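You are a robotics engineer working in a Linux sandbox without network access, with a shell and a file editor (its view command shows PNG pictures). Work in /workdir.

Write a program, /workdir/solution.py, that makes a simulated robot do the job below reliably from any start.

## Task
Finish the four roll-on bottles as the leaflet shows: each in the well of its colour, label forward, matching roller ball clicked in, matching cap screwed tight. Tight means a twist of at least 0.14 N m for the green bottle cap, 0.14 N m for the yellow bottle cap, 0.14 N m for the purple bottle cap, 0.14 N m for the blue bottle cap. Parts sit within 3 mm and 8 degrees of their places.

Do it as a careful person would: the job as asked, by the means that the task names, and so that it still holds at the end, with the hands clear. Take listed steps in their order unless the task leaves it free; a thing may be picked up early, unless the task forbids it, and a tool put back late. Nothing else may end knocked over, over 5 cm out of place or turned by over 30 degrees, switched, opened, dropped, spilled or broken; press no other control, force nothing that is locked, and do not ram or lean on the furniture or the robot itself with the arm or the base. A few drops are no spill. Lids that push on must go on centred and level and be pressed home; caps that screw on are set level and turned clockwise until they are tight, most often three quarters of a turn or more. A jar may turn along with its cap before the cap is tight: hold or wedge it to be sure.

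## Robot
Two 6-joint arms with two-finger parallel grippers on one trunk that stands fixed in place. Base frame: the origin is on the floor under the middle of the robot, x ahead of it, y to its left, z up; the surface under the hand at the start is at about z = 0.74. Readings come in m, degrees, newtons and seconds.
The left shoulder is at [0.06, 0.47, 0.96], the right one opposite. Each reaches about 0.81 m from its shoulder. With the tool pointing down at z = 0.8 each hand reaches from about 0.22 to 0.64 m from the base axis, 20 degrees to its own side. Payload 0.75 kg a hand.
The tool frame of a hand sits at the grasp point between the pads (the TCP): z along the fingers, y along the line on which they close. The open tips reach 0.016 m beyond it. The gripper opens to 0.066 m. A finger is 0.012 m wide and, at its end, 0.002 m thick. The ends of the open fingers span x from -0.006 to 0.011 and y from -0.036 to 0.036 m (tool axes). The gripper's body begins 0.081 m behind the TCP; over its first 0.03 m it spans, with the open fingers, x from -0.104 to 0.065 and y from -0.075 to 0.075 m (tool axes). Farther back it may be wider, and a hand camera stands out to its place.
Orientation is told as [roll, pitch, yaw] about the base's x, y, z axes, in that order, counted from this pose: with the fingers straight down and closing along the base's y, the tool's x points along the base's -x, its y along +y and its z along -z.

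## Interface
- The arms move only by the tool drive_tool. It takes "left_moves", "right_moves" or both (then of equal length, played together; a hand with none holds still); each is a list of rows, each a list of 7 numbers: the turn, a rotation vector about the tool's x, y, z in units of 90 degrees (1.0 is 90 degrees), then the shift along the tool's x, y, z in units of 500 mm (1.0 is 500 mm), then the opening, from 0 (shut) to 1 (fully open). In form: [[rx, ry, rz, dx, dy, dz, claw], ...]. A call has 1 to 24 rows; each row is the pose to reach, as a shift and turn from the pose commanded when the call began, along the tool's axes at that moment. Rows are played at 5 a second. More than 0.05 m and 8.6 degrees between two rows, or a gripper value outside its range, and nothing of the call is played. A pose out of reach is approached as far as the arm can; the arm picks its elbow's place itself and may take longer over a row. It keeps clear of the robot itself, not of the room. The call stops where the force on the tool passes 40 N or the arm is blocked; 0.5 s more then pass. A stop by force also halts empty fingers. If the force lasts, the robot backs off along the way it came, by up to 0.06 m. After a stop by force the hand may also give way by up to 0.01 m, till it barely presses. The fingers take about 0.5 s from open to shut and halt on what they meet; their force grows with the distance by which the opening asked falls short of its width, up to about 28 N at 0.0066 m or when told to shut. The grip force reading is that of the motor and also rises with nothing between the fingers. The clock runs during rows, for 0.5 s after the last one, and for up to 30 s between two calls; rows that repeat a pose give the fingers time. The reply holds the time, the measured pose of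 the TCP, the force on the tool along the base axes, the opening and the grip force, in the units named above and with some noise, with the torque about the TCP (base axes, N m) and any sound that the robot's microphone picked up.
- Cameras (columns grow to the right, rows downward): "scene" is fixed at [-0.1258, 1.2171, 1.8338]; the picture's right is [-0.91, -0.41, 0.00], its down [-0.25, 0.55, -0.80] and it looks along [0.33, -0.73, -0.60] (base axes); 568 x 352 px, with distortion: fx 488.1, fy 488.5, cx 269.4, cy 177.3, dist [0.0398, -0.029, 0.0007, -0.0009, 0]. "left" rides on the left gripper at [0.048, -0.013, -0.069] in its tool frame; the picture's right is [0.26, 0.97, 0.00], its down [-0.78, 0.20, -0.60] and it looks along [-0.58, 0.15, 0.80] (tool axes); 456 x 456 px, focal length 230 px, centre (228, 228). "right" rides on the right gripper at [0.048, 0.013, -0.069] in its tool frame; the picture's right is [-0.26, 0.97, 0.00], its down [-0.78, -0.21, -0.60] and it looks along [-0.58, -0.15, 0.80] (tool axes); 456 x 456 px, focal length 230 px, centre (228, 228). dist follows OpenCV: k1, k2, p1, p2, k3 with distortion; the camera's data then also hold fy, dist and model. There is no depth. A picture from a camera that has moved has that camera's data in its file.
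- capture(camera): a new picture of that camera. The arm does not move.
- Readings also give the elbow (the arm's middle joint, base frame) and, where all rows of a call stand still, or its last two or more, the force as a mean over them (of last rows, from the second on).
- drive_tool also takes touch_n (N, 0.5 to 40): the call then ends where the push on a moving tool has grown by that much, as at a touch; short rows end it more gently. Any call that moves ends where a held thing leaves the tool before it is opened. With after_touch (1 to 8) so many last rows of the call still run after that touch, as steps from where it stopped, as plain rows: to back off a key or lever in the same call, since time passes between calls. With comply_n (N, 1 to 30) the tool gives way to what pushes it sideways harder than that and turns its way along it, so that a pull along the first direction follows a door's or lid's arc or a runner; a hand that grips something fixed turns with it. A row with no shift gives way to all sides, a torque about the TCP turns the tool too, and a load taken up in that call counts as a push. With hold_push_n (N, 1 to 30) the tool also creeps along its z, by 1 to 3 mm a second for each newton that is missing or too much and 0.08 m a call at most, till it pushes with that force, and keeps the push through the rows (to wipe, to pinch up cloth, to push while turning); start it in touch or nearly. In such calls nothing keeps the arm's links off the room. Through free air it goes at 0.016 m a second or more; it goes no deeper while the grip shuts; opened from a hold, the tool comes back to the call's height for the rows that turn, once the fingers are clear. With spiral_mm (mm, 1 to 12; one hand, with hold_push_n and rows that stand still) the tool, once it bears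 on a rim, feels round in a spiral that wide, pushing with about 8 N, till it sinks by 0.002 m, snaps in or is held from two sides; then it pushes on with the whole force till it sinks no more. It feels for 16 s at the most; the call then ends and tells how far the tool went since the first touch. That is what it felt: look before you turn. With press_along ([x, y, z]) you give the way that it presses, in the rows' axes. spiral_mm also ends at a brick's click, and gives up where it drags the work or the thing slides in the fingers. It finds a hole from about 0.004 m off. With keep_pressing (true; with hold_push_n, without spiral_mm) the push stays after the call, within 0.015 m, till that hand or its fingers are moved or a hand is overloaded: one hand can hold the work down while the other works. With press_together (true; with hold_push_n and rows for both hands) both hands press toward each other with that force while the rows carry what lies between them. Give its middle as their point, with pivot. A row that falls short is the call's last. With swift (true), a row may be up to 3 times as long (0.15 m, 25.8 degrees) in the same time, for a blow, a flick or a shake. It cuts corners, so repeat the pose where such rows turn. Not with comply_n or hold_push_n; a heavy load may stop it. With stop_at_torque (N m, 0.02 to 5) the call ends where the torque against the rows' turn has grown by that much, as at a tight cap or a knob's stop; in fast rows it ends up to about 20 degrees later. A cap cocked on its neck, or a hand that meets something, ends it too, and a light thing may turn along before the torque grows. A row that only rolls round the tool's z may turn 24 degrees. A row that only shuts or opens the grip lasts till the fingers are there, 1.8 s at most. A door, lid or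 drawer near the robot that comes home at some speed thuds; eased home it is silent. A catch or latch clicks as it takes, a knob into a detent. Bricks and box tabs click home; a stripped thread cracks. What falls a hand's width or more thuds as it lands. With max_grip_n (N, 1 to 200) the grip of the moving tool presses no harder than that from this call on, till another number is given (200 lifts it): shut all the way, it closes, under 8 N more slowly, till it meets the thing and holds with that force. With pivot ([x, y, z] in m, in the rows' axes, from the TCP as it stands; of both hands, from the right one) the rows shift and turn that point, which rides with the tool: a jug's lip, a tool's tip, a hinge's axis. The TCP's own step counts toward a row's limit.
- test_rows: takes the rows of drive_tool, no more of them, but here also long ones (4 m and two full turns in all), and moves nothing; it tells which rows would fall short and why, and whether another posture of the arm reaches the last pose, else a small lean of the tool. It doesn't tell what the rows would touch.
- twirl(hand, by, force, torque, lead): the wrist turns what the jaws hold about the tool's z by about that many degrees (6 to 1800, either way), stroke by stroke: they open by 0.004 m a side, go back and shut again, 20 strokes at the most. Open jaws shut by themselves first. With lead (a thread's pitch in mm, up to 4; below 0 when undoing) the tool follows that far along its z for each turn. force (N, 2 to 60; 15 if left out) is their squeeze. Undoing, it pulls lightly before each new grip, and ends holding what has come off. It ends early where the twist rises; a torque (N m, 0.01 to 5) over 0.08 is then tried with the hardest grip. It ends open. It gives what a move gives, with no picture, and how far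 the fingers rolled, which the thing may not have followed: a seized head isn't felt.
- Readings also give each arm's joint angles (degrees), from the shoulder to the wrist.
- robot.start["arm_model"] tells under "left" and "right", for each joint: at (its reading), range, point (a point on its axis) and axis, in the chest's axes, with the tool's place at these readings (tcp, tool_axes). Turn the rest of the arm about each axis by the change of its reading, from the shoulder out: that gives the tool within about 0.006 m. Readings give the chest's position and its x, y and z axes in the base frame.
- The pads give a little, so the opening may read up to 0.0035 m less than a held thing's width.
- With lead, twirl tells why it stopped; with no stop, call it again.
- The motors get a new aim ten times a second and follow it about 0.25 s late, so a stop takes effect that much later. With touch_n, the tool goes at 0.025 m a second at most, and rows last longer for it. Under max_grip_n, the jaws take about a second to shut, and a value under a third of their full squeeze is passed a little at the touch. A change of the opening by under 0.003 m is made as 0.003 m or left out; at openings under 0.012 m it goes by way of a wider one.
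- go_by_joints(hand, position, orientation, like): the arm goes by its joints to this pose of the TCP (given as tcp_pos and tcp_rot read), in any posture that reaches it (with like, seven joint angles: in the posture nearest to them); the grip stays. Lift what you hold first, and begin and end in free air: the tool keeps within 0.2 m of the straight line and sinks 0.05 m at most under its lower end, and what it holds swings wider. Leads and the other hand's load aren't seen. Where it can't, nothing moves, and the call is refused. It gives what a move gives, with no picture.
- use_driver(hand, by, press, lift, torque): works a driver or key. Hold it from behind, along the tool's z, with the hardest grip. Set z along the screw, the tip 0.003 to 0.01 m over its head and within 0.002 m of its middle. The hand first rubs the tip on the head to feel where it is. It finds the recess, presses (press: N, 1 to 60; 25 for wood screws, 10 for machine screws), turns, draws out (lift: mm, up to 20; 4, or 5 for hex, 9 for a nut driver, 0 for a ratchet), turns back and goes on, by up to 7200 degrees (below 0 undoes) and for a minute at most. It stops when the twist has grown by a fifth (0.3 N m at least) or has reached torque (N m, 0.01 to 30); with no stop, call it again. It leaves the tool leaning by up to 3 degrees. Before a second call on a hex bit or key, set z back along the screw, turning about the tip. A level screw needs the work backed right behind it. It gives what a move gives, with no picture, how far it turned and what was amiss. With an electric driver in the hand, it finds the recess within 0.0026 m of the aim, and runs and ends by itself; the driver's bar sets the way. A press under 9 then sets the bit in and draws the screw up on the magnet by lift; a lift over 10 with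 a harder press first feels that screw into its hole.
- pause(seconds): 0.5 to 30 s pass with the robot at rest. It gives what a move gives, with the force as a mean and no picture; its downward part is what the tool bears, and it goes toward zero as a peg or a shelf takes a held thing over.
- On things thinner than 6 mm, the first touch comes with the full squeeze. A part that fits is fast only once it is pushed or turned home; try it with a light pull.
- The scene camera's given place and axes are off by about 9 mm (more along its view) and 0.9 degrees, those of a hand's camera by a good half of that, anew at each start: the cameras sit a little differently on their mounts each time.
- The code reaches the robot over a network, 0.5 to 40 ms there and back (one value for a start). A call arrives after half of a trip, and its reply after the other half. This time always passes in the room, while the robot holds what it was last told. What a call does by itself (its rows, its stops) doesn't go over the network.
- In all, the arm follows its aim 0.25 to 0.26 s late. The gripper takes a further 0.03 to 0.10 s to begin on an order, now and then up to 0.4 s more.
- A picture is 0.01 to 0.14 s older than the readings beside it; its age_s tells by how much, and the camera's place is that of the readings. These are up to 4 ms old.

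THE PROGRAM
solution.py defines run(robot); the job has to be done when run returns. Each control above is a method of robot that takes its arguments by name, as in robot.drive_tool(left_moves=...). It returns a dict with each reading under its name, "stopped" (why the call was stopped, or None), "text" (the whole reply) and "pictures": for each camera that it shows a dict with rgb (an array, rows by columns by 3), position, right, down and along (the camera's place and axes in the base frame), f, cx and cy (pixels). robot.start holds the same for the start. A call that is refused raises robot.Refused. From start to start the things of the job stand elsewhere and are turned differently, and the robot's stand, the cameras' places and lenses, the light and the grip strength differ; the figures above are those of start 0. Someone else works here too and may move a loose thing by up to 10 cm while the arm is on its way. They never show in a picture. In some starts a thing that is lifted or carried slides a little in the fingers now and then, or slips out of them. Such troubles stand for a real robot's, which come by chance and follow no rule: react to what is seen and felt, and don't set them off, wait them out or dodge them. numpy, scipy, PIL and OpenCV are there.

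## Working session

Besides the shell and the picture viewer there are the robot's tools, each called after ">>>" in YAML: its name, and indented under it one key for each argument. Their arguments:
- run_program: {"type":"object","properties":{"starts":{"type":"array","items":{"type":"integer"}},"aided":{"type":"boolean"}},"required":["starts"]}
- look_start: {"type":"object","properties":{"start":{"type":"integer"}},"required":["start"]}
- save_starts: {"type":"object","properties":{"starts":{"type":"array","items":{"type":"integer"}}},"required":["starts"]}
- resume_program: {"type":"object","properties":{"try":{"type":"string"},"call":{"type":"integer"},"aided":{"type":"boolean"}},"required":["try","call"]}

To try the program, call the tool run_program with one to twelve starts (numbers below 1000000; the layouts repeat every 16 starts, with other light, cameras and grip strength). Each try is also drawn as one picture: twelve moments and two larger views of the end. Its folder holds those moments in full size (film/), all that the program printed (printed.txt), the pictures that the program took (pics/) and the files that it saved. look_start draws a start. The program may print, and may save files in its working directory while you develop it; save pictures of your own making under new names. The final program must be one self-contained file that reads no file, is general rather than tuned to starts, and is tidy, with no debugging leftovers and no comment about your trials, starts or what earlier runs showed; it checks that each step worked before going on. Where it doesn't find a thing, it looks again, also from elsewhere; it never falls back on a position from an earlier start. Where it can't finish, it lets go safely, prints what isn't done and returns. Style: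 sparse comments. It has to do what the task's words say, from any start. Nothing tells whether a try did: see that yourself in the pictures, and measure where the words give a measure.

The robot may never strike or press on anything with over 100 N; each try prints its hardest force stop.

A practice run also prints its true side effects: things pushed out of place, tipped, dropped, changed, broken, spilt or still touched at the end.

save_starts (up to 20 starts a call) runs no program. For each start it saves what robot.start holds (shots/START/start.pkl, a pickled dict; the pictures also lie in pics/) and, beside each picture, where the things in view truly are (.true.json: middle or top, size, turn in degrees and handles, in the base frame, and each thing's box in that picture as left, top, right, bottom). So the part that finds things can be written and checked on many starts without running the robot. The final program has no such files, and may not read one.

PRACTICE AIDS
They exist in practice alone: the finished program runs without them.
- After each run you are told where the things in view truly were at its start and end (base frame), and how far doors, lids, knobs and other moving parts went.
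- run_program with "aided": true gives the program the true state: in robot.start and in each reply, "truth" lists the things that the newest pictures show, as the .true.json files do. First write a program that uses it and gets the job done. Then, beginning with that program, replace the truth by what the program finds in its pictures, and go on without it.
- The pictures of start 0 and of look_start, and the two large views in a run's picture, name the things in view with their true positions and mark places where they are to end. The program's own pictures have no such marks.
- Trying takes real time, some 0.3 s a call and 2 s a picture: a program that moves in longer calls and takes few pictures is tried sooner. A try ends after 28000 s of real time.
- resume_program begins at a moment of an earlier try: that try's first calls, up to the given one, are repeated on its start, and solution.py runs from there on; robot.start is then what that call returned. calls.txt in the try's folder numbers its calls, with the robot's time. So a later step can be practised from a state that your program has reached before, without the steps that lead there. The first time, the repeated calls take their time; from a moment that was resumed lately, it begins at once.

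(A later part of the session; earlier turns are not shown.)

```bash
cd /workdir; cat src/h_hands.py
```

```text
# ---------------------------------------------------------------- looking, taking and putting down

SURVEY = ((0.30, 0.28, 0.94, 0, -10), (0.43, 0.29, 0.93, 10, 10), (0.47, 0.30, 0.92, 50, 20), (0.41, 0.13, 0.93, 80, 0),
          (0.30, 0.12, 0.93, 95, 10), (0.43, 0.08, 0.93, 0, 15), (0.36, 0.12, 0.93, 0, 50), (0.29, 0.04, 0.94, 0, 0),
          (0.42, 0.22, 0.93, -90, 10), (0.47, 0.20, 0.93, -100, 45), (0.47, 0.22, 0.93, -165, -10))
IN_HAND = np.array([0.3 * MM, 0.3 * MM, 0.3 * MM, 0.7 * DEG, 0.4 * DEG, 0.7 * DEG])
SLID = np.array([4 * MM, 0.5 * MM, 4 * MM, 1 * DEG, 0.7 * DEG, 1 * DEG])
SWUNG = np.array([4 * MM, 0.5 * MM, 4 * MM, 3 * DEG, 12 * DEG, 3 * DEG])


class Hands:
    def __init__(self, robot):
        self.robot = robot
        self.arms = [Arm(robot, side) for side in SIDES]
        self.world = World(self.arms)

    def rest_pose(self, arm):
        return pose(DOWN, [0.27, 0.45 * SIDES[arm.side], 1.02])

    def survey(self):
        """Pictures the table from all round, and finds from that the things and the arms' own errors."""
        world, views = self.world, []
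        for arm in self.arms:
            arm.regain_step(arm.joints_for(self.rest_pose(arm)))
        for arm in self.arms:
            sign, own = SIDES[arm.side], []
            for x, y, z, yaw, lean in SURVEY:
                T = pose(facing(yaw * sign * DEG, lean * DEG), [x, y * sign, z])
                arm.follow(joint_line(arm, arm.goal, arm.joints_for(T)), rest=2)
                own.append(arm.look())
            arm.follow(joint_line(arm, arm.goal, arm.joints_for(self.rest_pose(arm))))
            arm.mount, _ = find_mount(own, arm.side)
            views += own
        world.rough_calibration(views)
        world.discover(views, [world.rack, *world.parts.values()])
        world.calibrate(views)
        for thing, view in itertools.product(world.known(), views):
            world.read_clues(view, thing)
        world.room = Room(world, views)
        self.busy = None

    def travel(self, arm, T, without=()):
        """Takes the hand to T through free air, after the other hand has made room."""
        if self.busy not in (None, arm):
            self.park()
        self.busy = arm
        legs = route(arm, Obstacles(self.world, without), T)
        if not arm.in_step:
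            if len(legs) > 1:
                arm.follow(legs.pop(0), 0.03)
            arm.regain_step()
        arm.trim = np.zeros(6)
        arm.follow([joints for leg in legs for joints in leg + leg[-1:] * 2], rest=0)

    def park(self):
        if self.busy:
            self.travel(self.busy, self.rest_pose(self.busy))
            self.busy = None

    def look_at(self, spot, wish, distance):
        arm, T = viewpoint(self.arms, Obstacles(self.world), spot, wish, distance, self.busy)
        if not arm.held:
            arm.opening = OPEN
        self.travel(arm, T)
        return arm.look()

    def refit(self, view, thing, search=6 * MM):
        """Measures a thing on the table anew; returns its pose as this picture has it, or None."""
        for reach in (0, search):
            fit = self.world.fit(view, thing, spread=CLOSE_UP, search=reach)
            if fit and fit.good > 0.6 and fit.seen > 40:
                thing.T = slid(thing.T, fit.pose)
                self.world.read_clues(view, thing, fit)
                return pose(thing.T[:3, :3], fit.pose[:3, 3])

    def find(self, thing, views=()):
        """Searches for a thing, from its last known place outward."""
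        last = np.array([0.42, 0.]) if thing.T is None else thing.place[:2]
        spots = sorted(itertools.product((0.3, 0.44, 0.58), np.linspace(-0.32, 0.32, 5)), key=lambda spot: norm(spot - last))
        thing.state, views = 'lost', list(views)
        for spot in [None, last, *spots]:
            if spot is not None:
                try:
                    views.append(self.look_at(np.append(spot, TABLE), lambda eye: 3 * (1 - eye[2]), 0.21))
                except Trouble:
                    continue
            self.world.discover(views[-4:], [thing], 0.6, (0, 1))
            if thing.state == 'loose':
                for view in views:
                    self.world.read_clues(view, thing)
                return
        raise Trouble(f'the {thing} cannot be found')

    def examine(self, thing):
        """Looks until it is sure where a bottle's label or a cap's open end is."""
        tried = []
        for _ in range(6):
            if certainty(thing) >= 1:
                return
            if thing.kind == 'bottle':
                sides, spot = [thing.T[:3, :3] @ rot_z((k - 1) * np.pi / 2)[:, 0] for k in range(4)], thing.place + 0.03 * UP
                odds = np.exp(2 * sum(thing.clues, np.zeros(4)))
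            else:
                sides, spot, odds = [thing.T[:3, 2], -thing.T[:3, 2]], thing.place, np.ones(2)
            others = Obstacles(self.world, [thing])

            def wish(eye):
                gain = odds @ ramp(np.array(sides) @ eye, 0.25, 0.5 if thing.kind == 'bottle' else 0.75) / odds.max()
                hidden = others.distance(spot + np.outer(np.arange(0.02, 0.12, 0.01), eye)) < 0.008
                return 5 * (2 - gain) + 5 * hidden + 3 * sum(eye @ old > 0.9 for old in tried)

            view = self.look_at(spot, wish, 0.125)
            tried.append(unit(view.camera[:3, 3] - spot))
            if self.refit(view, thing) is None:
                self.find(thing, [view])
        if certainty(thing) <= 0:
            raise Trouble(f'cannot tell which way the {thing} faces')

    def feel_in_hand(self, arm, view):
        """Measures how the held thing sits in the fingers; returns whether it was seen there."""
        thing, tool = arm.held, view.tool
        fits = [self.world.fit(view, thing, tool @ arm.grasp, spread, reach, tool[:3, :3], (1, 0, 1))
                for spread, reach in ((IN_HAND, 0), (SLID, 9 * MM), (SWUNG, 9 * MM))]
        scores = [fit.good - 0.1 * k if fit and fit.seen > 30 else 0 for k, fit in enumerate(fits)]
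        if max(scores) > 0.5:
            thing.T = fits[int(np.argmax(scores))].pose
            arm.grasp = inv(tool) @ thing.T
        return max(scores) > 0.5

    def take(self, arm, thing, grip):
        arm.opening, thing.T = OPEN, grip.T
        above = shifted(grip.T @ inv(grip.grasp), 0.05 * UP)
        self.travel(arm, above)
        view = arm.look()
        seen = self.refit(view, thing)
        if seen is None:
            self.find(thing, [view])
        if norm(untwist(inv(grip.T) @ thing.T)[3:]) > 12 * DEG or seen is None and norm(thing.place - grip.T[:3, 3]) > 3 * MM:
            raise Changed(f'the {thing} has moved')
        visible = seen is not None
        if not visible:
            seen = thing.T
            self.travel(arm, above)
        arm.opening = grip.width + WIDER_TO_TAKE
        tool = seen @ inv(grip.grasp)
        arm.move(shifted(tool, 0.022 * UP), learn=True)
        view = arm.look()
        fit = self.world.fit(view, thing, seen, CLOSE_UP)
        if visible and fit and fit.shown > 60 and fit.good < 0.4:
            arm.move(above)
            self.find(thing, [view])
            raise Changed(f'the {thing} has moved')
        arm.move(shifted(tool, 0.008 * UP), 0.05, learn=True)
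        arm.move(tool, 0.04)
        arm.open_to(0, 1, max_grip_n=200)
        if not grip.width - 5 * MM < arm.width < grip.width + 4 * MM:
            arm.open_to(grip.width + WIDER_TO_TAKE)
            arm.move(shifted(tool, 0.05 * UP))
            raise Changed(f'the fingers missed the {thing}')
        missed_by = (inv(arm.tool) @ seen - grip.grasp)[:3, 3]
        arm.held, arm.grasp, thing.state = thing, shifted(grip.grasp, missed_by * [1, 0, 1]), 'held'
        arm.move(shifted(tool, 0.04 * UP))
        self.feel_in_hand(arm, arm.look())

    def let_go(self, arm, rise=0.05):
        thing, tool = arm.held, arm.tool
        thing.T = tool @ arm.grasp
        thing.state, arm.held, arm.grasp = 'loose', None, None
        arm.open_to(arm.width + 2 * MM + WIDER_TO_LEAVE, 1)
        arm.move(shifted(tool, rise * UP))

    def put_down(self, arm, spot):
        thing = arm.held
        self.travel(arm, shifted(spot @ inv(arm.grasp), 0.04 * UP))
        self.feel_in_hand(arm, arm.look())
        tool = spot @ inv(arm.grasp)
        tool = shifted(tool, max(0, TABLE + MM - apply(tool, np.vstack(jaws(TIPS, arm.width)))[:, 2].min()) * UP)
        arm.move(shifted(tool, 0.012 * UP), learn=True)
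        arm.move(shifted(tool, -0.001 * UP), 0.04)
        self.let_go(arm)
        thing.T = slid(spot, thing.T)

    def put_aside(self, arm):
        """Puts the held thing down wherever there is room."""
        thing = arm.held
        around, back = Obstacles(self.world, [thing]), inv(arm.grasp)
        spots = [resting(thing.kind, *spot, yaw, stance) for spot in free_spots(self.world, around)
                 for yaw in np.arange(0, 360, 20) * DEG for stance in (0, 1)]
        _, spot = cheapest(spots, lambda T: posture_cost(arm, T @ back) + 4 * (abs(T[2, 2] - spots[0][2, 2]) > 0.5),
                           lambda T: around.cost(T @ back, arm.width + WIDER_TO_LEAVE), 200)
        if spot is None:
            raise Trouble(f'no place to put the {thing} down')
        self.put_down(arm, spot)

    def fetch(self, thing):
        """Takes the thing so that it can be seated, by way of the table if need be; returns the arm."""
        detour = 2.5
        for _ in range(8):
            if thing.state == 'lost':
                self.find(thing)
            self.examine(thing)
            arm, grip, spot = Planner(self.world, thing).choose(detour)
            try:
                self.take(arm, thing, grip)
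                if spot is None:
                    return arm
                self.put_down(arm, spot)
                detour += 2
            except Changed as change:
                print(change)
        raise Trouble(f'no good grip on the {thing}')
```

```bash
cd /workdir; cat src/d_world.py src/f_plan.py
```

```text
# ---------------------------------------------------------------- the table and the arms' errors

ARM_ERRORS = np.concatenate([[2 * DEG] * 6, [5 * MM] * 3, [0.5 * DEG] * 3, [1.5 * MM] * 3, [0.6 * DEG] * 3])
VIEW_ERRORS = np.array([0.4 * MM] * 3 + [0.1 * DEG] * 3)
ON_TABLE = np.array([4 * MM, 4 * MM, 2 * MM, 1 * DEG, 1 * DEG, 15 * DEG])
CLOSE_UP = np.array([4 * MM, 4 * MM, 0.5 * MM, 0.4 * DEG, 0.4 * DEG, 15 * DEG])
SETTLED = np.array([1 * MM, 1 * MM, 0.7 * MM, 0.4 * DEG, 0.4 * DEG, 0.4 * DEG])


class Sighting:
    """A thing's pose in one picture (camera frame), with the information that the picture gives on it."""

    def __init__(self, view, thing, T, information, pull):
        self.view, self.thing, self.T = view, thing, T
        values, vectors = np.linalg.eigh(information)
        keep = values > 1.
        self.root = np.sqrt(values[keep])[:, None] * vectors.T[keep]
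        self.aim = vectors.T[keep] @ pull / np.sqrt(values[keep])


def bearing(hint, thing):
    """A hint as a sighting that tells only in which direction the thing lies."""
    camera = hint.view.camera
    spot = np.append(hint.place, TABLE + STANCES[hint.kind][0][0] * MM)
    own = PATCHES[COLOURS.index(hint.colour)].mean(0) if hint.kind == 'patch' else MIDDLES.get(hint.kind, 0) * UP
    lever = thing.T[:3, :3] @ own
    ray = spot - camera[:3, 3]
    across = np.eye(3) - np.outer(unit(ray), unit(ray))
    J = across @ np.hstack([np.eye(3), np.cross(lever, np.eye(3))]) * hint.view.f / norm(ray) / 1.5
    return Sighting(hint.view, thing, inv(camera) @ pose(thing.T[:3, :3], spot - lever), J.T @ J * hint.weight, np.zeros(6))


def adjust(arms, sightings, rounds=6):
    """Finds the arms' errors and the things' places that agree best with all sightings."""
    things = list(dict.fromkeys(s.thing for s in sightings))
    views = list(dict.fromkeys(s.view for s in sightings))
    spreads = ([ARM_ERRORS] * len(arms) + [VIEW_ERRORS] * len(views) + [[0.1, 0.1, 1.]] * len(things))
    ends = np.cumsum([0] + [len(spread) for spread in spreads])
    slots = {key: np.arange(a, b) for key, a, b in zip(arms + views + things, ends, ends[1:])}
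    prior = np.concatenate(spreads) ** -2.
    slack = {view: np.zeros(6) for view in views}
    for scale in np.geomspace(20, 3, rounds):
        H, g, cameras = np.diag(prior), np.zeros(len(prior)), {}
        for arm in arms:
            g[slots[arm]] = -arm.errors * prior[slots[arm]]
        for view in views:
            g[slots[view]] = -slack[view] * prior[slots[view]]
            C = view.camera
            moved = [view.arm.tool_at(view.joints, 1e-5 * e) @ view.arm.mount for e in np.eye(len(ARM_ERRORS))]
            J = np.array([[*(M - C)[:3, 3], *(M[:3, :3] @ C[:3, :3].T)[[2, 0, 1], [1, 2, 0]]] for M in moved]).T / 1e-5
            cameras[view] = pose(turn(slack[view][3:]) @ C[:3, :3], C[:3, 3] + slack[view][:3]), np.hstack([J, np.eye(6)])
        for s in sightings:
            camera, J = cameras[s.view]
            seen = camera @ s.T
            spin = Rotation.from_matrix(s.thing.T[:3, :3] @ seen[:3, :3].T).as_rotvec()
            error = s.root @ np.concatenate([s.thing.place - seen[:3, 3], spin]) - s.aim
            lever = np.eye(6)
            lever[:3, 3:] = np.cross(seen[:3, 3] - camera[:3, 3], np.eye(3))
            A = s.root @ np.hstack([-lever @ J, np.eye(6)[:, [0, 1, 5]]])
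            columns = np.concatenate([slots[s.view.arm], slots[s.view], slots[s.thing]])
            s.weight = 1 / (1 + error @ error / scale ** 2)
            H[np.ix_(columns, columns)] += s.weight * A.T @ A
            g[columns] -= s.weight * A.T @ error
        step = np.linalg.solve(H, g)
        for arm in arms:
            arm.errors = arm.errors + step[slots[arm]]
        for view in views:
            slack[view] = slack[view] + step[slots[view]]
        for thing in things:
            x, y, yaw = step[slots[thing]]
            thing.T = pose(rot_z(yaw) @ thing.T[:3, :3], thing.place + [x, y, 0])


class World:
    def __init__(self, arms):
        self.arms = arms
        self.rack = Thing('rack')
        self.parts = {(kind, colour): Thing(kind, colour) for kind in ('bottle', 'roller', 'cap') for colour in COLOURS}

    def known(self):
        return [thing for thing in [self.rack, *self.parts.values()] if thing.state != 'lost']

    def covers(self, view, thing, T):
        """The fingers and the things that may hide the thing at T, in the camera frame."""
        back, shapes = inv(view.camera), view.fingers()
        middle = apply(back @ T, BODIES[thing.kind][0].mean(0))
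        for other in self.known():
            if other.kind == thing.kind and other.colour == thing.colour:
                continue
            if other.kind == 'rack' and thing.kind == 'bottle' and thing.state == 'fitted':
                shapes.append(apply(back @ T, box([-15, 15], [-15, 15], [0, RACK_TOP - WELL_FLOOR])))
                continue
            for shape in BODIES[other.kind]:
                points = apply(back @ other.T, shape)
                if other.kind == 'rack':
                    eye, spot = inv(back @ other.T)[:3, 3], apply(inv(other.T), T[:3, 3])
                    nearer = ((np.sign(spot[:2]) * (eye - spot)[:2] < 0) | (abs(spot[:2]) < [0.118, 0.038])).all()
                else:
                    nearer = thing.kind == 'rack' or norm(points.mean(0)) < norm(middle)
                if nearer:
                    shapes.append(points)
        return shapes

    def fit(self, view, thing, T=None, spread=ON_TABLE, search=0., axes=np.eye(3), across=(1, 1, 0)):
        """Fits the thing near the pose T (base frame) in one picture; None if it is out of view."""
        T = thing.T if T is None else T
        camera = view.camera
        guess = inv(camera) @ T
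        middle = apply(guess, BODIES[thing.kind][0].mean(0))
        if middle[2] < 0.03 or not view.within(view.project(middle), -200 if thing.kind == 'rack' else -10):
            return None
        model, axes = thing.model(self.covers(view, thing, T)), camera[:3, :3].T @ axes
        start = best_shift(view, model, guess, lattice(search * np.array(across), search / 6) @ axes.T) if search else None
        fit = Fit(view, model, guess, spread, axes, start)
        fit.pose = camera @ fit.T
        return fit

    def sight(self, view, thing):
        fit = self.fit(view, thing)
        if fit and fit.good > 0.6 and fit.seen > 25:
            return Sighting(view, thing, fit.T, fit.information, fit.pull)

    def support(self, views, thing):
        """How well the pictures bear out the thing's pose, and the pose refined."""
        weights, moves, neck = [], [], 0.
        for view in views:
            if norm(view.camera[:3, 3] - thing.place) < 0.45:
                fit = self.fit(view, thing, spread=ON_TABLE * 0.6)
                if fit and fit.good > 0.5:
                    weights.append(min(fit.seen, 70) / 70 * ramp(fit.good, 0.5, 0.9))
                    moves.append(untwist(inv(thing.T) @ slid(thing.T, fit.pose)))
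                    neck += weights[-1] * neck_clue(view, fit.T) * (thing.kind == 'bottle' and thing.lying)
        if not sum(weights):
            return 0., thing.T
        return 0.8 * sum(weights) + 0.3 * neck if thing.kind == 'bottle' and thing.lying else sum(weights), \
            thing.T @ twist(np.average(moves, 0, weights))

    def in_rack(self, place):
        return self.rack.T is not None and (abs(apply(inv(self.rack.T), [*place[:2], TABLE])[:2]) < [0.118, 0.038]).all()

    def rough_calibration(self, views):
        hints = [hint for view in views for hint in hints_in(view)]
        self.rack.T, patches = rack_from(hints, 0.03)
        sightings = [bearing(hint, self.rack) for hint in patches]
        for kind, colour in self.parts:
            own = [h for h in hints if (h.kind, h.colour) == (kind, colour) and not self.in_rack(h.place)]
            for group in clusters(own, 0.025)[:1]:
                thing = Thing(kind, colour, resting(kind, *group[0].place, 0))
                sightings += [bearing(hint, thing) for hint in group]
        adjust(self.arms, sightings)

    def discover(self, views, things, enough=0.9, stances=(0,)):
        """Looks for the things in the pictures, with nothing assumed of their places."""
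        colours = [c for c in COLOURS if any(thing.colour in (c, None) for thing in things)]
        hints = [hint for view in views for hint in hints_in(view, colours, stances)]
        for thing in things:
            if thing.kind == 'rack':
                poses = [T for T in rack_from(hints, 0.008)[:1] if T is not None]
            else:
                poses = [T for stance in stances for T in self.candidates(hints, thing, stance)]
            trials = [self.support(views, Thing(thing.kind, thing.colour, T)) for T in poses]
            support, T = max(trials, key=lambda trial: trial[0], default=(0, None))
            if support > enough:
                if thing.T is None or norm(thing.place - T[:3, 3]) > 3 * MM or abs(thing.T[:3, 2] @ T[:3, 2]) < 0.98:
                    thing.T, thing.clues = T, []
                thing.state = 'loose'

    def candidates(self, hints, thing, stance):
        rivals = [other.middle[:2] for other in self.known() if other is not thing and other.kind != 'rack']
        own = [h for h in hints if (h.kind, h.stance, h.colour) == (thing.kind, stance, thing.colour)
               and not self.in_rack(h.place) and all(norm(h.place - rival) > 0.012 for rival in rivals)]
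        for group in clusters(own, 0.01)[:3]:
            place = np.average([hint.place for hint in group], 0, [hint.weight for hint in group])
            yaws = [hint.yaw for hint in sorted(group, key=lambda hint: -hint.weight)[:3]]
            if (thing.kind, stance) in (('roller', 0), ('bottle', 1)):
                yaws.append(yaws[0] + np.pi)
            yield from (resting(thing.kind, *place, yaw, stance) for yaw in set(yaws))

    def rack_in(self, view):
        """The rack's pose as the picture has it (the known one if it can't be measured); None if it has gone."""
        fit = self.fit(view, self.rack, spread=SETTLED)
        if fit and fit.shown > 70:
            return fit.pose if fit.good > 0.6 else None
        fits = [self.fit(view, thing, spread=SETTLED) for thing in self.known()
                if thing.kind == 'bottle' and thing.state == 'fitted']
        return self.rack.T if max([fit.good for fit in fits if fit and fit.shown > 120], default=1) > 0.4 else None

    def calibrate(self, views):
        for _ in range(2):
            sightings = [self.sight(view, thing) for view in views for thing in self.known()
                         if norm(view.camera[:3, 3] - thing.place) < 0.5]
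            adjust(self.arms, [s for s in sightings if s])

    def read_clues(self, view, thing, fit=None):
        """Notes what the picture tells of a bottle's label or a cap's open end, and turns the pose to suit."""
        fit = fit or self.fit(view, thing, spread=ON_TABLE * 0.5)
        if not has_look_alikes(thing) or not fit or fit.good < 0.5:
            return
        hidden = view.mask(self.covers(view, thing, thing.T), 2).astype(np.float32)
        if thing.kind == 'cap':
            clue = opening_clue(view, thing, fit.T, hidden)
            clue = np.array([clue, -clue]) / 2
        else:
            clue = np.roll(label_clue(view, thing, fit.T, hidden), 1)
        thing.clues.append(clue)
        k = int(np.argmax(sum(thing.clues)))
        thing.clues = [np.roll(c, -k) for c in thing.clues]
        thing.T = thing.T @ pose(rot_x(k * np.pi) if thing.kind == 'cap' else rot_z(k * np.pi / 2))


def has_look_alikes(thing):
    return thing.kind == 'cap' or thing.kind == 'bottle' and not thing.lying


def certainty(thing):
    """By how much the thing's pose leads the best of its look-alikes."""
    if not has_look_alikes(thing):
        return np.inf
    return sum(thing.clues)[0] - sum(thing.clues)[1:].max() if thing.clues else 0.


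# ---------------------------------------------------------------- room to move

CELL, MAP_CORNER, MAP_SIZE = 0.005, np.array([0.2, -0.55]), (130, 220)
LOWEST = np.radians([-120, -90, 24, -160, 17, -166])
HIGHEST = np.radians([120, 68, 160, 160, 120, 166])


def shell(x, y, z, step):
    """Points on the faces of a box (mm)."""
    ticks = [np.linspace(a, b, int(np.ceil((b - a) / step)) + 1) for a, b in (x, y, z)]
    points = np.stack(np.meshgrid(*ticks), -1).reshape(-1, 3)
    return points[((points == points.min(0)) | (points == points.max(0))).any(1)] * MM


HAND_POINTS = np.vstack([shell([-25, 25], [-75, 75], [-105, -75], 25), shell([25, 66], [-24, 24], [-92, -60], 16),
                         shell([-110, -30], [-26, 26], [-135, -95], 27), shell([-32, 32], [-32, 32], [-235, -105], 33)])
FINGER_POINTS = np.vstack([np.linspace(a, b, 8) for a, b in (([-5, 0, 16], [-27, 5, -53]), ([10, 0, 16], [20, 4, -36]),
                                                             ([-5, 2, 16], [-27, 27, -53]), ([10, 2, 16], [20, 26, -36]),
                                                             ([3, 2, 16], [-3, 27, -45]))]
                          + [shell([-27, 25], [5, 27], [-72, -45], 27) / MM]) * MM
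PLATFORM = (pose(None, [0, 0, 0.6]), np.array([0.19, 0.7, 0.235]))


def bounds(T, shape):
    return T @ pose(None, (shape.max(0) + shape.min(0)) / 2), (shape.max(0) - shape.min(0)) / 2


class Room:
    """What stands on the table besides the job's things: tall boards, and a map of low things."""

    def __init__(self, world, views):
        cells = np.stack(np.meshgrid(*map(np.arange, MAP_SIZE), indexing='ij'), -1) * CELL + MAP_CORNER
        grid = np.dstack([cells, np.full(MAP_SIZE, TABLE)])
        odd, seen = np.zeros(MAP_SIZE), np.zeros(MAP_SIZE)
        for view in views:
            camera = view.camera
            back, points = inv(camera), apply(inv(camera), grid)
            uv = view.project(points)
            own = [apply(back @ thing.T, shape) for thing in world.known() for shape in BODIES[thing.kind]]
            hidden = view.mask(view.fingers() + own, 4).astype(np.float32)
            weight = (points[..., 2] > 0.02) * view.within(uv) * (sample(hidden, uv) < 0.1)
            weight = weight * ramp((camera[2, 3] - TABLE) / np.linalg.norm(points, axis=-1), 0.3, 0.55)
            u, v = view.wood - np.clip(view.wood - WOOD, -0.1, 0.1) * 0.7
            foreign = np.maximum(ramp(u - view.u, 0.1, 0.2), ramp(abs(view.v - v), 0.3, 0.45))
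            foreign = np.maximum(foreign, ramp(view.value, 45, 25))
            odd, seen = odd + weight * sample(foreign.astype(np.float32), uv), seen + weight
        taken = ((odd > 0.6 * seen) & (seen > 0.1)).astype(np.uint8)
        taken = cv2.morphologyEx(cv2.morphologyEx(taken, cv2.MORPH_OPEN, np.ones((2, 2))), cv2.MORPH_CLOSE, np.ones((3, 3)))
        for thing in world.known():
            corners = apply(thing.T, np.vstack(BODIES[thing.kind]))[:, :2]
            outline_cells = cv2.convexHull(np.round((corners - MAP_CORNER) / CELL).astype(np.int32)[:, ::-1].copy())
            cv2.fillConvexPoly(taken, outline_cells, 0)
            cv2.polylines(taken, [outline_cells], True, 0, 5)
        self.places = np.array([thing.place[:2] for thing in world.known()])
        taken[cells[..., 0] < self.places[:, 0].min()] = 0
        self.gap = cv2.distanceTransform(1 - taken, cv2.DIST_L2, 5) * CELL - CELL
        self.boxes = [PLATFORM]
        wide = cv2.morphologyEx(taken * (cells[..., 0] > 0.5), cv2.MORPH_OPEN, np.ones((3, 25)), borderValue=0)
        count, labels = cv2.connectedComponents(wide)
        for k in range(1, count):
            front = cells[labels == k][:, 0].min()
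            ys = cells[(labels == k) & (cells[..., 0] < front + 0.04)][:, 1]
            board = box([0, 150], [ys.min() / MM - 10, ys.max() / MM + 10], [0, 280])
            self.boxes.append(bounds(pose(rot_y(12 * DEG), [front - 0.005, 0, TABLE]), board))


class Obstacles:
    """Distances to the room and to all known things but those left out."""

    def __init__(self, world, without=()):
        boxes = world.room.boxes + [bounds(thing.T, shape) for thing in world.known()
                                    if thing not in without and thing.state != 'held'
                                    for shape in ([np.vstack(BODIES['roller'])] if thing.kind == 'roller'
                                                  else BODIES[thing.kind])]
        backs = np.array([inv(T) for T, _ in boxes])
        self.turns, self.shifts = backs[:, :3, :3].reshape(-1, 3).T, backs[:, :3, 3].ravel()
        self.halves = np.concatenate([half for _, half in boxes])
        self.gap = world.room.gap

    def distance(self, points):
        d = (abs(points @ self.turns + self.shifts) - self.halves).reshape(len(points), -1, 3)
        outside = np.maximum(d, 0)
        squared = np.einsum('pbk,pbk->pb', outside, outside).min()
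        nearest = np.sqrt(squared) if squared else d.max(2).min()
        i, j = np.clip(((points[:, :2] - MAP_CORNER) / CELL + 0.5).astype(int), 0, np.array(MAP_SIZE) - 1).T
        return min(nearest, np.maximum(self.gap[i, j], points[:, 2] - TABLE - 0.058).min())

    def body(self, T):
        points = apply(T, HAND_POINTS)
        return min(self.distance(points), points[:, 2].min() - TABLE)

    def fingers(self, T, width):
        return self.distance(apply(T, np.vstack(jaws(FINGER_POINTS, width))))

    def cost(self, T, width):
        """How cramped the hand is at T: 0 if free, infinite if it would touch."""
        body = self.body(T)
        fingers = self.fingers(T, width) if body > 0.003 else -1
        if fingers < -0.001:
            return np.inf
        return 5 * ramp(body, 0.022, 0.003) ** 3 + 6 * ramp(fingers, 0.01, -0.001) ** 3


def strain(joints):
    """How awkward a posture is: 0 if easy, infinite if out of reach."""
    if (joints < LOWEST).any() or (joints > HIGHEST).any():
        return np.inf
    q = joints / DEG
    return float(2 * ramp(q[2], 55, 24) ** 2 + 2 * ramp(q[4], 38, 17) ** 2 + ramp(abs(q[3]), 95, 160)
                 + 3 * ramp(q[1], 56, 68) ** 2 + ramp(q[4], 105, 120)
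                 + 0.5 * ramp(abs(q[5]), 130, 166) + ramp(q[2], 140, 160))


def posture_cost(arm, T, rise=0.05):
    """The strain at T and where the hand hovers above it."""
    low = arm.joints_for(T)
    cost = strain(low)
    if cost < np.inf:
        high = arm.joints_for(shifted(T, rise * UP))
        cost = max(cost, 0.7 * strain(high)) if abs(high - low).max() < 35 * DEG else np.inf
    return cost


def cheapest(options, first, second, tries=60):
    """The option with the least sum of two costs, as (cost, option); the second cost is slow to find."""
    best = (np.inf, None)
    ranked = sorted(((first(option), k) for k, option in enumerate(options)))
    for cost, k in ranked[:tries]:
        if cost >= best[0]:
            break
        cost += second(options[k])
        if cost < best[0]:
            best = (cost, options[k])
    return best


def joint_line(arm, start, end):
    count = int(np.ceil(abs(end - start).max() / (4 * DEG))) + 1
    dense = [start + (end - start) * k / count for k in range(count + 1)]
    poses = [forward(arm.shoulder, q)[0] for q in dense]
    rows = [max(norm(x[:3]) / ROW_SHIFT, norm(x[3:]) / ROW_TURN) for x in
            (untwist(inv(A) @ B) for A, B in zip(poses, poses[1:]))]
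    count = int(np.ceil(max(rows) * count * 1.1)) or 1
    return [start + (end - start) * k / count for k in range(1, count + 1)]


def raised(arm, T, height, inward):
    """Joint angles with the hand lifted from T to the height, and drawn toward the shoulder if need be."""
    toward = unit((arm.shoulder - T[:3, 3] + HAND * T[:3, 2]) * [1, 1, 0])
    for drawn in np.arange(inward, 0.3, 0.005):
        joints = arm.joints_for(shifted(T, UP * max(0, height - T[2, 3]) + drawn * toward))
        if joints[2] > LOWEST[2]:
            break
    return np.clip(joints, LOWEST - 5 * DEG, HIGHEST + 2 * DEG)


def route(arm, obstacles, T):
    """Legs of joint angles that take the hand, and what it holds, to T by way of free air."""
    here, start, end = arm.tool_at(arm.goal), arm.goal, arm.joints_for(T)
    load = apply(arm.grasp, np.vstack(BODIES[arm.held.kind])[::3]) if arm.held else np.zeros((1, 3))

    def room(P):
        points = np.vstack([apply(P, load), *apply(P, np.array(jaws(FINGER_POINTS, max(arm.width, arm.opening))))])
        return min(obstacles.body(P), obstacles.distance(points), points[:, 2].min() - TABLE)

    def slack(joints):
        P = arm.tool_at(joints)
        away = [untwist(inv(E) @ P) for E in (here, T)]
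        needed = [free - 0.002 + 0.25 * (norm(x[:3]) + 0.03 * norm(x[3:])) for free, x in zip(ends, away)]
        return room(P) - min(0.022, *needed)

    ends, best = (room(here), room(T)), (-0.014, None)
    for height, inward in sorted(itertools.product((0, 0.86, 0.89, 0.92, 0.96, 1.), (0, 0.05, 0.11)),
                                 key=lambda o: max(o[0], 0.85) + 1.5 * o[1]):
        stops = [start, raised(arm, here, height, inward), raised(arm, T, height, inward), end]
        if inward:
            stops[1:3] = [raised(arm, here, min(height, 0.89), 0), *stops[1:3], raised(arm, T, min(height, 0.89), 0)]
        stops = stops[:1] + [b for a, b in zip(stops, stops[1:-1]) if min(abs(b - a).max(), abs(b - end).max()) > DEG] + [end]
        legs = [joint_line(arm, a, b) for a, b in zip(stops, stops[1:])]
        path = [start] + sum(legs, [])
        worst = min(min(slack((a + b) / 2), slack(b)) for a, b in zip(path, path[1:]))
        if worst > best[0]:
            best = (worst, legs)
        if worst >= 0:
            break
    if best[1] is None:
        raise Trouble('no free way for the arm')
    return best[1]


def viewpoint(arms, obstacles, spot, wish, distance, busy):
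    """An arm and a tool pose from which the camera sees the spot; wish rates the direction to the camera."""
    options = []
    for arm, yaw, lean, far in itertools.product(arms, np.arange(0, 360, 20) * DEG, np.radians([-10, 5, 20, 35]),
                                                 (distance, 1.4 * distance)):
        R = facing(yaw, lean)
        sight = R @ unit([-0.36, 0, 0.93])
        T = pose(R, spot - sight * far - R @ arm.mount[:3, 3])
        if strain(arm.joints_for(T)) < np.inf:
            options.append((arm, T, wish(-sight) + (far - distance) * 20 + 0.5 * (arm is not busy)))
    _, best = cheapest(options, lambda o: posture_cost(*o[:2], 0.02) + o[2] + 0.3 * abs(o[0].joints_for(o[1]) - o[0].goal).max(),
                       lambda o: obstacles.cost(shifted(o[1], -0.012 * UP), OPEN))
    if best is None:
        raise Trouble('no place to look from')
    return best[:2]
```

```bash
cd /workdir; cat src/g_grips.py src/c_things.py
```

```text
# ---------------------------------------------------------------- choosing grips

PAD = 3 * MM
TIPS = np.array([[-1.5, 1, 14.3], [8.1, 2, 16]]) * MM
WIDER_TO_TAKE, WIDER_TO_LEAVE = 13 * MM, 9 * MM
SEAT_HEIGHTS = {'roller': BOTTLE_HEIGHT + 3.67, 'cap': BOTTLE_HEIGHT + 6}


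class Grip:
    """The pads on a point of a thing at T, with the tips reaching drop below it; grasp is its pose in the hand."""

    def __init__(self, T, point, R, drop, width, cost, family=None):
        self.tips = np.vstack(jaws(TIPS, width + WIDER_TO_TAKE))
        crossing = (((self.tips - [PAD, 0, 0]) @ -R[2]).max() - drop) / -R[2, 2]
        self.grasp = inv(pose(R, point - R @ [PAD, 0, crossing])) @ T
        self.T, self.width, self.family = T, width, family
        self.cost = cost + 3 * ramp(crossing, 9.5 * MM, 13.5 * MM) if crossing < 13.5 * MM else np.inf


def grips(thing):
    """The ways to take a loose thing; those of a family seat it alike, those of none cannot seat it."""
    kind, T, width, leans = thing.kind, thing.T, WIDTHS[thing.kind], range(-50, 51, 5)
    point = apply(T, UP * MM * (44 if kind == 'bottle' else 6))
    if thing.lying:
        drop = point[2] - TABLE - (1.5 if kind == 'roller' else 2.5) * MM
        found = [Grip(T, point, facing(thing.yaw + k * np.pi, lean * DEG, roll * DEG), drop, width,
                      2 * ramp(abs(lean), 35, 60) + abs(roll) / 20, (k, lean) if kind != 'bottle' else None)
                 for k in range(2) for lean in leans for roll in (0, -10, 10, -20, 20)]
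        if kind == 'roller':
            found += [Grip(T, thing.place, facing(thing.yaw + k * np.pi / 2, lean * DEG), drop, 23 * MM, 2.5)
                      for k in (1, 3) for lean in leans]
    elif kind == 'bottle':
        found = [Grip(T, point, facing(thing.yaw + k * np.pi / 2, lean * DEG), 14 * MM, width,
                      ramp(abs(lean), 20, 60) + 2 * ramp(lean, 0, -15), (k, lean))
                 for k in range(4) for lean in range(-50, 61, 5)]
    else:
        upright = T[2, 2] > 0
        found = [Grip(pose(rot_z(yaw) @ rot_x(0 if upright else np.pi), thing.place), point if upright else thing.place,
                      facing(yaw, lean * DEG), (7 if kind == 'roller' else 9) * MM, width,
                      2 * ramp(abs(lean), 35, 60), (0, lean) if upright else None)
                 for yaw in np.arange(0, 360, 30) * DEG for lean in leans[::2]]
    return [grip for grip in found if grip.cost < np.inf]


def well(world, colour):
    return world.rack.T @ pose(None, np.array([(COLOURS.index(colour) - 1.5) * PITCH, WELL_Y, WELL_FLOOR]) * MM)


def seats(world, thing):
    """The poses in which the thing may end."""
    if thing.kind == 'bottle':
        return [well(world, thing.colour)]
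    top = world.parts['bottle', thing.colour].place + SEAT_HEIGHTS[thing.kind] * MM * UP
    return [pose(rot_z(spin), top) for spin in np.arange(0, 360, 10) * DEG]


def above_seat(world, thing):
    return Obstacles(world, [world.parts[kind, thing.colour] for kind in ('bottle', 'roller', thing.kind)
                             if thing.kind != 'bottle' or kind == 'bottle'])


def seating(world, thing, arm, grasp, obstacles):
    """The cost and the pose of the thing's best seat when it is held so."""
    targets, back = seats(world, thing), inv(grasp)
    lean = np.arccos(-(targets[0] @ back)[2, 2])
    if lean > 88 * DEG:
        return np.inf, None
    cost, target = cheapest(targets, lambda T: posture_cost(arm, T @ back),
                            lambda T: obstacles.cost(T @ back, WIDTHS[thing.kind] + WIDER_TO_LEAVE))
    return cost + 1.5 * ramp(lean, 50 * DEG, 75 * DEG) + 4 * ramp(lean, 72 * DEG, 82 * DEG), target


def free_spots(world, obstacles):
    """Places on the table, among those of the parts, where a thing may be put down for a new grip."""
    hull = cv2.convexHull(world.room.places.astype(np.float32))
    spots = []
    for x, y in itertools.product(np.arange(0.28, 0.52, 0.02), np.arange(-0.3, 0.31, 0.02)):
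        if cv2.pointPolygonTest(hull, (x, y), True) > 0.015:
            free = obstacles.distance(np.array([[x, y, TABLE + 0.01]]))
            if free > 0.032:
                spots.append((min(free, 0.065), np.array([x, y])))
    chosen = []
    for _, spot in sorted(spots, key=lambda s: abs(s[1][0] - 0.38) * 0.1 + abs(s[1][1]) * 0.03 - s[0]):
        if all(norm(spot - other) > 0.06 for other in chosen):
            chosen.append(spot)
    return chosen[:10]


class Planner:
    """Finds which arm takes a thing with which grip, and where it puts it."""

    def __init__(self, world, thing):
        self.world, self.thing = world, thing
        self.around = Obstacles(world, [thing])
        self.ways = list(itertools.product(world.arms, grips(thing)))
        self.takes = np.array([self.taking(arm, grip, grip.T) for arm, grip in self.ways])
        self.later = list(itertools.product(world.arms, grips(Thing(thing.kind, T=resting(thing.kind, 0, 0, 0)))))

    def taking(self, arm, grip, T):
        tool = T @ inv(grip.grasp)
        cost = grip.cost + posture_cost(arm, tool) if apply(tool, grip.tips)[:, 2].min() > TABLE else np.inf
        return cost + self.around.cost(tool, grip.width + WIDER_TO_TAKE) if cost < np.inf else cost

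    def seatings(self, ways):
        costs, above = {}, above_seat(self.world, self.thing)
        for arm, grip in ways:
            if grip.family and (arm, grip.family) not in costs:
                costs[arm, grip.family] = seating(self.world, self.thing, arm, grip.grasp, above)[0]
        costs = np.array([costs.get((arm, grip.family), np.inf) for arm, grip in ways])
        return np.where(costs > 5, np.inf, costs)

    def choose(self, detour):
        """(arm, grip, spot): the spot is None if the grip takes the thing to its seat; detour is a spot's cost."""
        costs = self.takes + self.seatings(self.ways)
        best = (costs.min(), (*self.ways[int(np.argmin(costs))], None))
        if best[0] > detour:
            best = min(best, self.by_way_of_spot(self.seatings(self.later), detour, best[0]), key=lambda o: o[0])
        if best[0] == np.inf:
            raise Trouble(f'no way to reach the {self.thing}')
        return best[1]

    def by_way_of_spot(self, ends, detour, limit):
        def unlike(ways, costs):
            kept = []
            for k in np.argsort(costs + [0.01 * grip.cost for _, grip in ways]):
                arm, grip = ways[k]
                if costs[k] < np.inf and all(arm is not a or norm(untwist(grip.grasp @ inv(g.grasp))[3:]) > 24 * DEG
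                                             for _, a, g in kept):
                    kept.append((costs[k], arm, grip))
            return kept[:10]

        def best(options, T, limit):
            found = (limit, None)
            for cost, arm, grip in options:
                if cost + grip.cost < found[0]:
                    found = min(found, (cost + self.taking(arm, grip, T), (arm, grip)), key=lambda o: o[0])
            return found

        firsts, seconds, choice = unlike(self.ways, self.takes), unlike(self.later, ends), None
        for spot in free_spots(self.world, self.around):
            for yaw in np.arange(0, 360, 20) * DEG:
                T = resting(self.thing.kind, *spot, yaw)
                second, way = best(seconds, T, limit - detour)
                if way:
                    first, way = best(firsts, T, 2 * (limit - detour - second))
                if way:
                    limit, choice = detour + first / 2 + second, (*way, T)
        return limit if choice else np.inf, choice


def boxed_in(world, thing):
    """Whether the thing would be hard to take once the bottles stand in the rack."""
    bottles = [world.parts['bottle', colour] for colour in COLOURS]
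    now = [bottle.T for bottle in bottles]
    for bottle in bottles:
        bottle.T = shifted(well(world, bottle.colour), 0.015 * UP)
    later = Planner(world, thing).takes.min()
    for bottle, T in zip(bottles, now):
        bottle.T = T
    return later > 3 and later > Planner(world, thing).takes.min() + 1


def turning_pose(cap, yaw, lean):
    R = facing(yaw, lean)
    return pose(R, cap.place + 8.5 * MM * UP - R @ [PAD, 0, 5 * MM])


def stroke(world, cap):
    """The arm, the lean and the headings of the hand for the best clockwise stroke on a cap."""
    obstacles, best = above_seat(world, cap), (0, None)
    for arm, lean in itertools.product(world.arms, np.radians([0, 10, 20, 30, 40, -10, -20, -30, -40])):
        run = []
        for yaw in heading(cap.place - arm.shoulder) + (lean < 0) * np.pi + np.arange(150, -151, -10) * DEG:
            T = turning_pose(cap, yaw, lean)
            cost, joints = posture_cost(arm, T, 0.025), arm.joints_for(T)
            cost += obstacles.cost(T, WIDTHS['cap'] + WIDER_TO_TAKE) if cost < 3 else 0
            if cost < 3 and (not run or abs(joints - run[-1][2]).max() < 25 * DEG):
                run = run[-18:] + [(yaw, cost, joints)]
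            else:
                run = []
            if len(run) > 3:
                score = (len(run) - 1) / (1 + abs(lean) / (10 * DEG)) / (1 + np.mean([cost for _, cost, _ in run]))
                if score > best[0]:
                    best = (score, (arm, lean, [yaw for yaw, _, _ in run]))
    if best[1] is None:
        raise Trouble(f'no room to turn the {cap}')
    return best[1]


# ---------------------------------------------------------------- the things

PITCH, RACK_TOP, WELL_Y, WELL_FLOOR = 55.0, 32.2, 6.0, 10.0
BOTTLE_HEIGHT = 74.0
PATCHES = [box([x - 15.27, x + 15.27], [-33.3, -15.7], [RACK_TOP]) for x in (np.arange(4) - 1.5) * PITCH]
SLEEVE = [np.array([[x, y, z] for x, y in ((14.4, -14.8), (14.8, -14.4), (14.8, 14.4), (14.4, 14.8))
                    for z in (5.4, 51.5)]) @ rot_z(k * np.pi / 2).T * MM for k in range(4)]
BODIES = {
    'rack': [box([-118, 118], [-38, 38], [0, RACK_TOP])],
    'bottle': [box([-15, 15], [-15, 15], [0, 57]), lathe((9, 57), (9, BOTTLE_HEIGHT), n=12)],
    'roller': [lathe((5.24, -11.5), (6.34, -10.08), (6.34, -3.67)), lathe((8.7, -3.67), (8.7, -2)),
               lathe((7.92, -2), (7.92, 6.16), (5.58, 8.44))],
    'cap': [lathe((12.5, -16.5), (12.5, 15.3), (11.2, 16.5))],
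}
BALL = lathe((4.6, 8.5), (3.6, 10.3), (1.5, 11.5), n=12)
WIDTHS = {'bottle': 30 * MM, 'roller': 16.5 * MM, 'cap': 25 * MM}
MIDDLES = {'bottle': 28.45 * MM}
# How a thing can rest on the table, as the height of its middle and its tilt; the usual way comes first.
STANCES = {'rack': [(0, 0)], 'patch': [(RACK_TOP, 0)], 'bottle': [(28.45, 0), (15, 90)],
           'roller': [(8.6, 95), (11.5, 0)], 'cap': [(12.5, 90), (16.5, 0)]}


def resting(kind, x, y, yaw, stance=0):
    """The pose of a thing with its middle over x, y; a lying one's z runs from its foot to its head, along yaw."""
    height, lean = STANCES[kind][stance]
    return pose(rot_z(yaw) @ rot_y(lean * DEG), [x, y, TABLE + height * MM]) @ pose(None, -MIDDLES.get(kind, 0) * UP)


def seen_faces(T):
    eye = inv(T)[:3, 3]
    return [k for k in range(4) if rot_z(k * np.pi / 2)[:, 0] @ eye > 0.025]


class Thing:
    """The rack, a bottle (label on its -y), a roller or a cap. state: lost, loose, held or fitted."""

    def __init__(self, kind, colour=None, T=None):
        self.kind, self.colour, self.T = kind, colour, T
        self.state = 'lost' if T is None else 'loose'
        self.clues = []

    def __str__(self):
        return f'{self.colour} {self.kind}' if self.colour else self.kind

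    @property
    def place(self):
        return self.T[:3, 3]

    @property
    def middle(self):
        return apply(self.T, MIDDLES.get(self.kind, 0) * UP)

    @property
    def lying(self):
        return abs(self.T[2, 2]) < 0.7

    @property
    def yaw(self):
        return heading(self.T[:3, 2 if self.lying else 0])

    def model(self, covers):
        """Its coloured parts for a Fit."""
        def parts(T):
            if self.kind == 'rack':
                return [(colour, [apply(T, patch)], covers) for colour, patch in zip(COLOURS, PATCHES)]
            shapes = [SLEEVE[k] for k in seen_faces(T)] if self.kind == 'bottle' else BODIES[self.kind]
            own = [apply(T, BALL)] if self.kind == 'roller' and T[:3, 2] @ unit(T[:3, 3]) < 0.3 else []
            return [(self.colour, [apply(T, shape) for shape in shapes], covers + own)]
        return parts


COMPASS = np.array([[np.cos(a), np.sin(a)] for a in np.arange(24) * np.pi / 12])
GUESSES = {('patch', 0): range(0, 180, 10), ('bottle', 0): range(0, 90, 10), ('bottle', 1): range(0, 180, 10),
           ('roller', 0): range(0, 360, 15), ('roller', 1): [0], ('cap', 0): range(0, 180, 10), ('cap', 1): [0]}


def blobs(view, colour):
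    """The colour's blobs as (middle, extent in each direction, whether that extent is in sight)."""
    hidden = view.mask(view.fingers(), 3)
    mask = ((view.score(colour) > 0.5) & ~hidden).astype(np.uint8)
    mask = cv2.morphologyEx(mask, cv2.MORPH_CLOSE, np.ones((3, 3)))
    beside = cv2.dilate(hidden.astype(np.uint8), np.ones((5, 5))) > 0
    for contour in cv2.findContours(mask, cv2.RETR_EXTERNAL, cv2.CHAIN_APPROX_NONE)[0]:
        if cv2.contourArea(contour) > 45:
            uv = contour[:, 0]
            cut = beside[uv[:, 1], uv[:, 0]] | ~view.within(uv, 1)
            reach = (uv - uv.mean(0)) @ COMPASS.T
            whole = ~((reach > reach.max(0) - 0.7) & cut[:, None]).any(0)
            if whole.mean() > 0.6:
                yield uv.mean(0), reach.max(0) + 0.4, whole


def match_blob(view, camera, kind, stance, middle, extent, whole):
    """The kind's resting pose that best explains a blob, as (misfit, x, y, yaw)."""
    level = TABLE + STANCES[kind][stance][0] * MM
    spot, back = view.on_plane(middle, level, camera), inv(camera)
    best = (np.inf, 0, 0, 0)
    if not (0.15 < spot[0] < 0.8 and abs(spot[1]) < 0.55 and norm(spot - camera[:3, 3]) < 0.5):
        return best
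    for yaw in np.radians(GUESSES[kind, stance]):
        T = back @ resting(kind, spot[0], spot[1], yaw, stance)
        shapes = ([PATCHES[0] - PATCHES[0].mean(0)] if kind == 'patch' else
                  [SLEEVE[k] for k in seen_faces(T)] if kind == 'bottle' else BODIES[kind])
        if shapes:
            shown = ((view.project(apply(T, np.vstack(shapes))) - middle) @ COMPASS.T).max(0)
            A, size = np.column_stack([COMPASS, shown])[whole], shown.mean()
            x = np.linalg.solve(A.T @ A, A.T @ (extent - shown)[whole])
            form = np.std(A @ x - (extent - shown)[whole])
            misfit = np.hypot(form / (0.3 + 0.025 * size), x[2] / (0.07 + 0.5 / size))
            if misfit < best[0]:
                best = (misfit, *view.on_plane(middle + x[:2], level, camera)[:2], yaw)
    return best


class Hint:
    """What a blob in a picture may be."""

    def __init__(self, view, kind, stance, colour, weight, x, y, yaw):
        self.view, self.kind, self.stance, self.colour, self.weight = view, kind, stance, colour, weight
        self.place, self.yaw = np.array([x, y]), yaw


def hints_in(view, colours=COLOURS, stances=(0,)):
    camera, hints = view.camera, []
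    for colour in colours:
        for middle, extent, whole in blobs(view, colour):
            matches = {key: match_blob(view, camera, *key, middle, extent, whole) for key in GUESSES if key[1] in stances}
            limit = min(3., min(match[0] for match in matches.values()) + 1)
            trust = min(1., extent.mean() / 12) * whole.mean() ** 2
            hints += [Hint(view, *key, colour, trust * np.exp(-misfit ** 2 / 4), *where)
                      for key, (misfit, *where) in matches.items() if misfit < limit]
    return hints


def clusters(hints, radius):
    """Groups of hints at one place, the weightiest first."""
    groups = []
    while hints:
        near = [[b for b in hints if norm(a.place - b.place) < radius] for a in hints]
        groups.append(max(near, key=lambda group: sum(hint.weight for hint in group)))
        hints = [hint for hint in hints if hint not in groups[-1]]
    return groups


def rack_from(hints, radius):
    """The rack's pose on which most of the coloured patches agree, and those patches."""
    patches = [hint for hint in hints if hint.kind == 'patch']
    middles = np.array([PATCHES[COLOURS.index(hint.colour)].mean(0) for hint in patches])
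    best = (0, None, [])
    for (i, a), (j, b) in itertools.combinations(enumerate(patches), 2):
        gap = middles[j] - middles[i]
        if a.view is b.view and gap[0] and abs(norm(b.place - a.place) / norm(gap) - 1) < 0.12:
            yaw = heading(b.place - a.place) - heading(gap)
            T = resting('rack', *(a.place - (rot_z(yaw) @ middles[i])[:2]), yaw)
            near = [hint for hint, at in zip(patches, apply(T, middles)) if norm(hint.place - at[:2]) < radius]
            weight = sum(hint.weight for hint in near) * len({hint.colour for hint in near})
            if weight > best[0]:
                best = (weight, T, near)
    return best[1:]


def label_clue(view, bottle, T, hidden):
    """For each face of the bottle, evidence for (above 0) or against its bearing the label."""
    clue, eye = np.zeros(4), inv(T)[:3, 3]
    grid = np.array([[14.8, y, z] for z in range(12, 47) for y in range(-11, 12)]) * MM
    score, level = view.score(bottle.colour), view.rgb.min(2)
    for k in range(4):
        points = grid @ rot_z(k * np.pi / 2).T
        frontal = unit(eye - points.mean(0)) @ rot_z(k * np.pi / 2)[:, 0]
        uv = view.project(apply(T, points)).reshape(35, 23, 2)
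        shown = (view.within(uv) & (sample(hidden, uv) < 0.5)).all(1)
        if frontal < 0.25 or not shown[10:25].all():
            continue
        rows = np.log(sample(level, uv).mean(1) + 8)
        plain = shown & (sample(score, uv).mean(1) > 0.7)
        if plain.sum() >= 6:
            band = np.convolve(rows, np.ones(5) / 5, 'same')[13:22].max() - np.percentile(rows[plain], 30)
            size = frontal * view.f * 8 * MM / norm(eye)
            clue[k] = ramp(size, 1.5, 5) * np.clip((band - 0.2) / 0.1, -1.3, 2)
    return clue


def neck_clue(view, T):
    """How much amber shows where a bottle at T (camera frame) has its neck."""
    uv = view.project(apply(T, lathe((5, 62), (5, 66), (5, 70), n=8)))[None]
    return float((sample(view.score('amber'), uv) * view.within(uv)).mean())


def opening_clue(view, cap, T, hidden):
    """Evidence that the cap is open at its -z end (above 0) or at the other; a hollow darkens toward its near rim."""
    eye = inv(T)[:3, 3]
    end = np.sign(eye[2])
    frontal = unit(eye - [0, 0, end * 0.0165])[2] * end
    points = lathe(*[(r, end * 16.5) for r in (3, 5, 6.5, 8, 11.3)], n=24)
    uv = view.project(apply(T, points))[None]
    if frontal < 0.3 or not (view.within(uv) & (sample(hidden, uv) < 0.5)).all():
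        return 0.
    level = np.log(sample(view.rgb, uv)[0, :-24].mean(1) + 8)
    slope = np.polyfit(points[:-24, :2] @ unit(eye[:2]) / (20 * MM), level, 1)[0]
    size = frontal * view.f * 20 * MM / norm(eye)
    return end * ramp(size, 7, 18) * np.clip((slope + 0.15) / 0.3, -2, 1.5)
```

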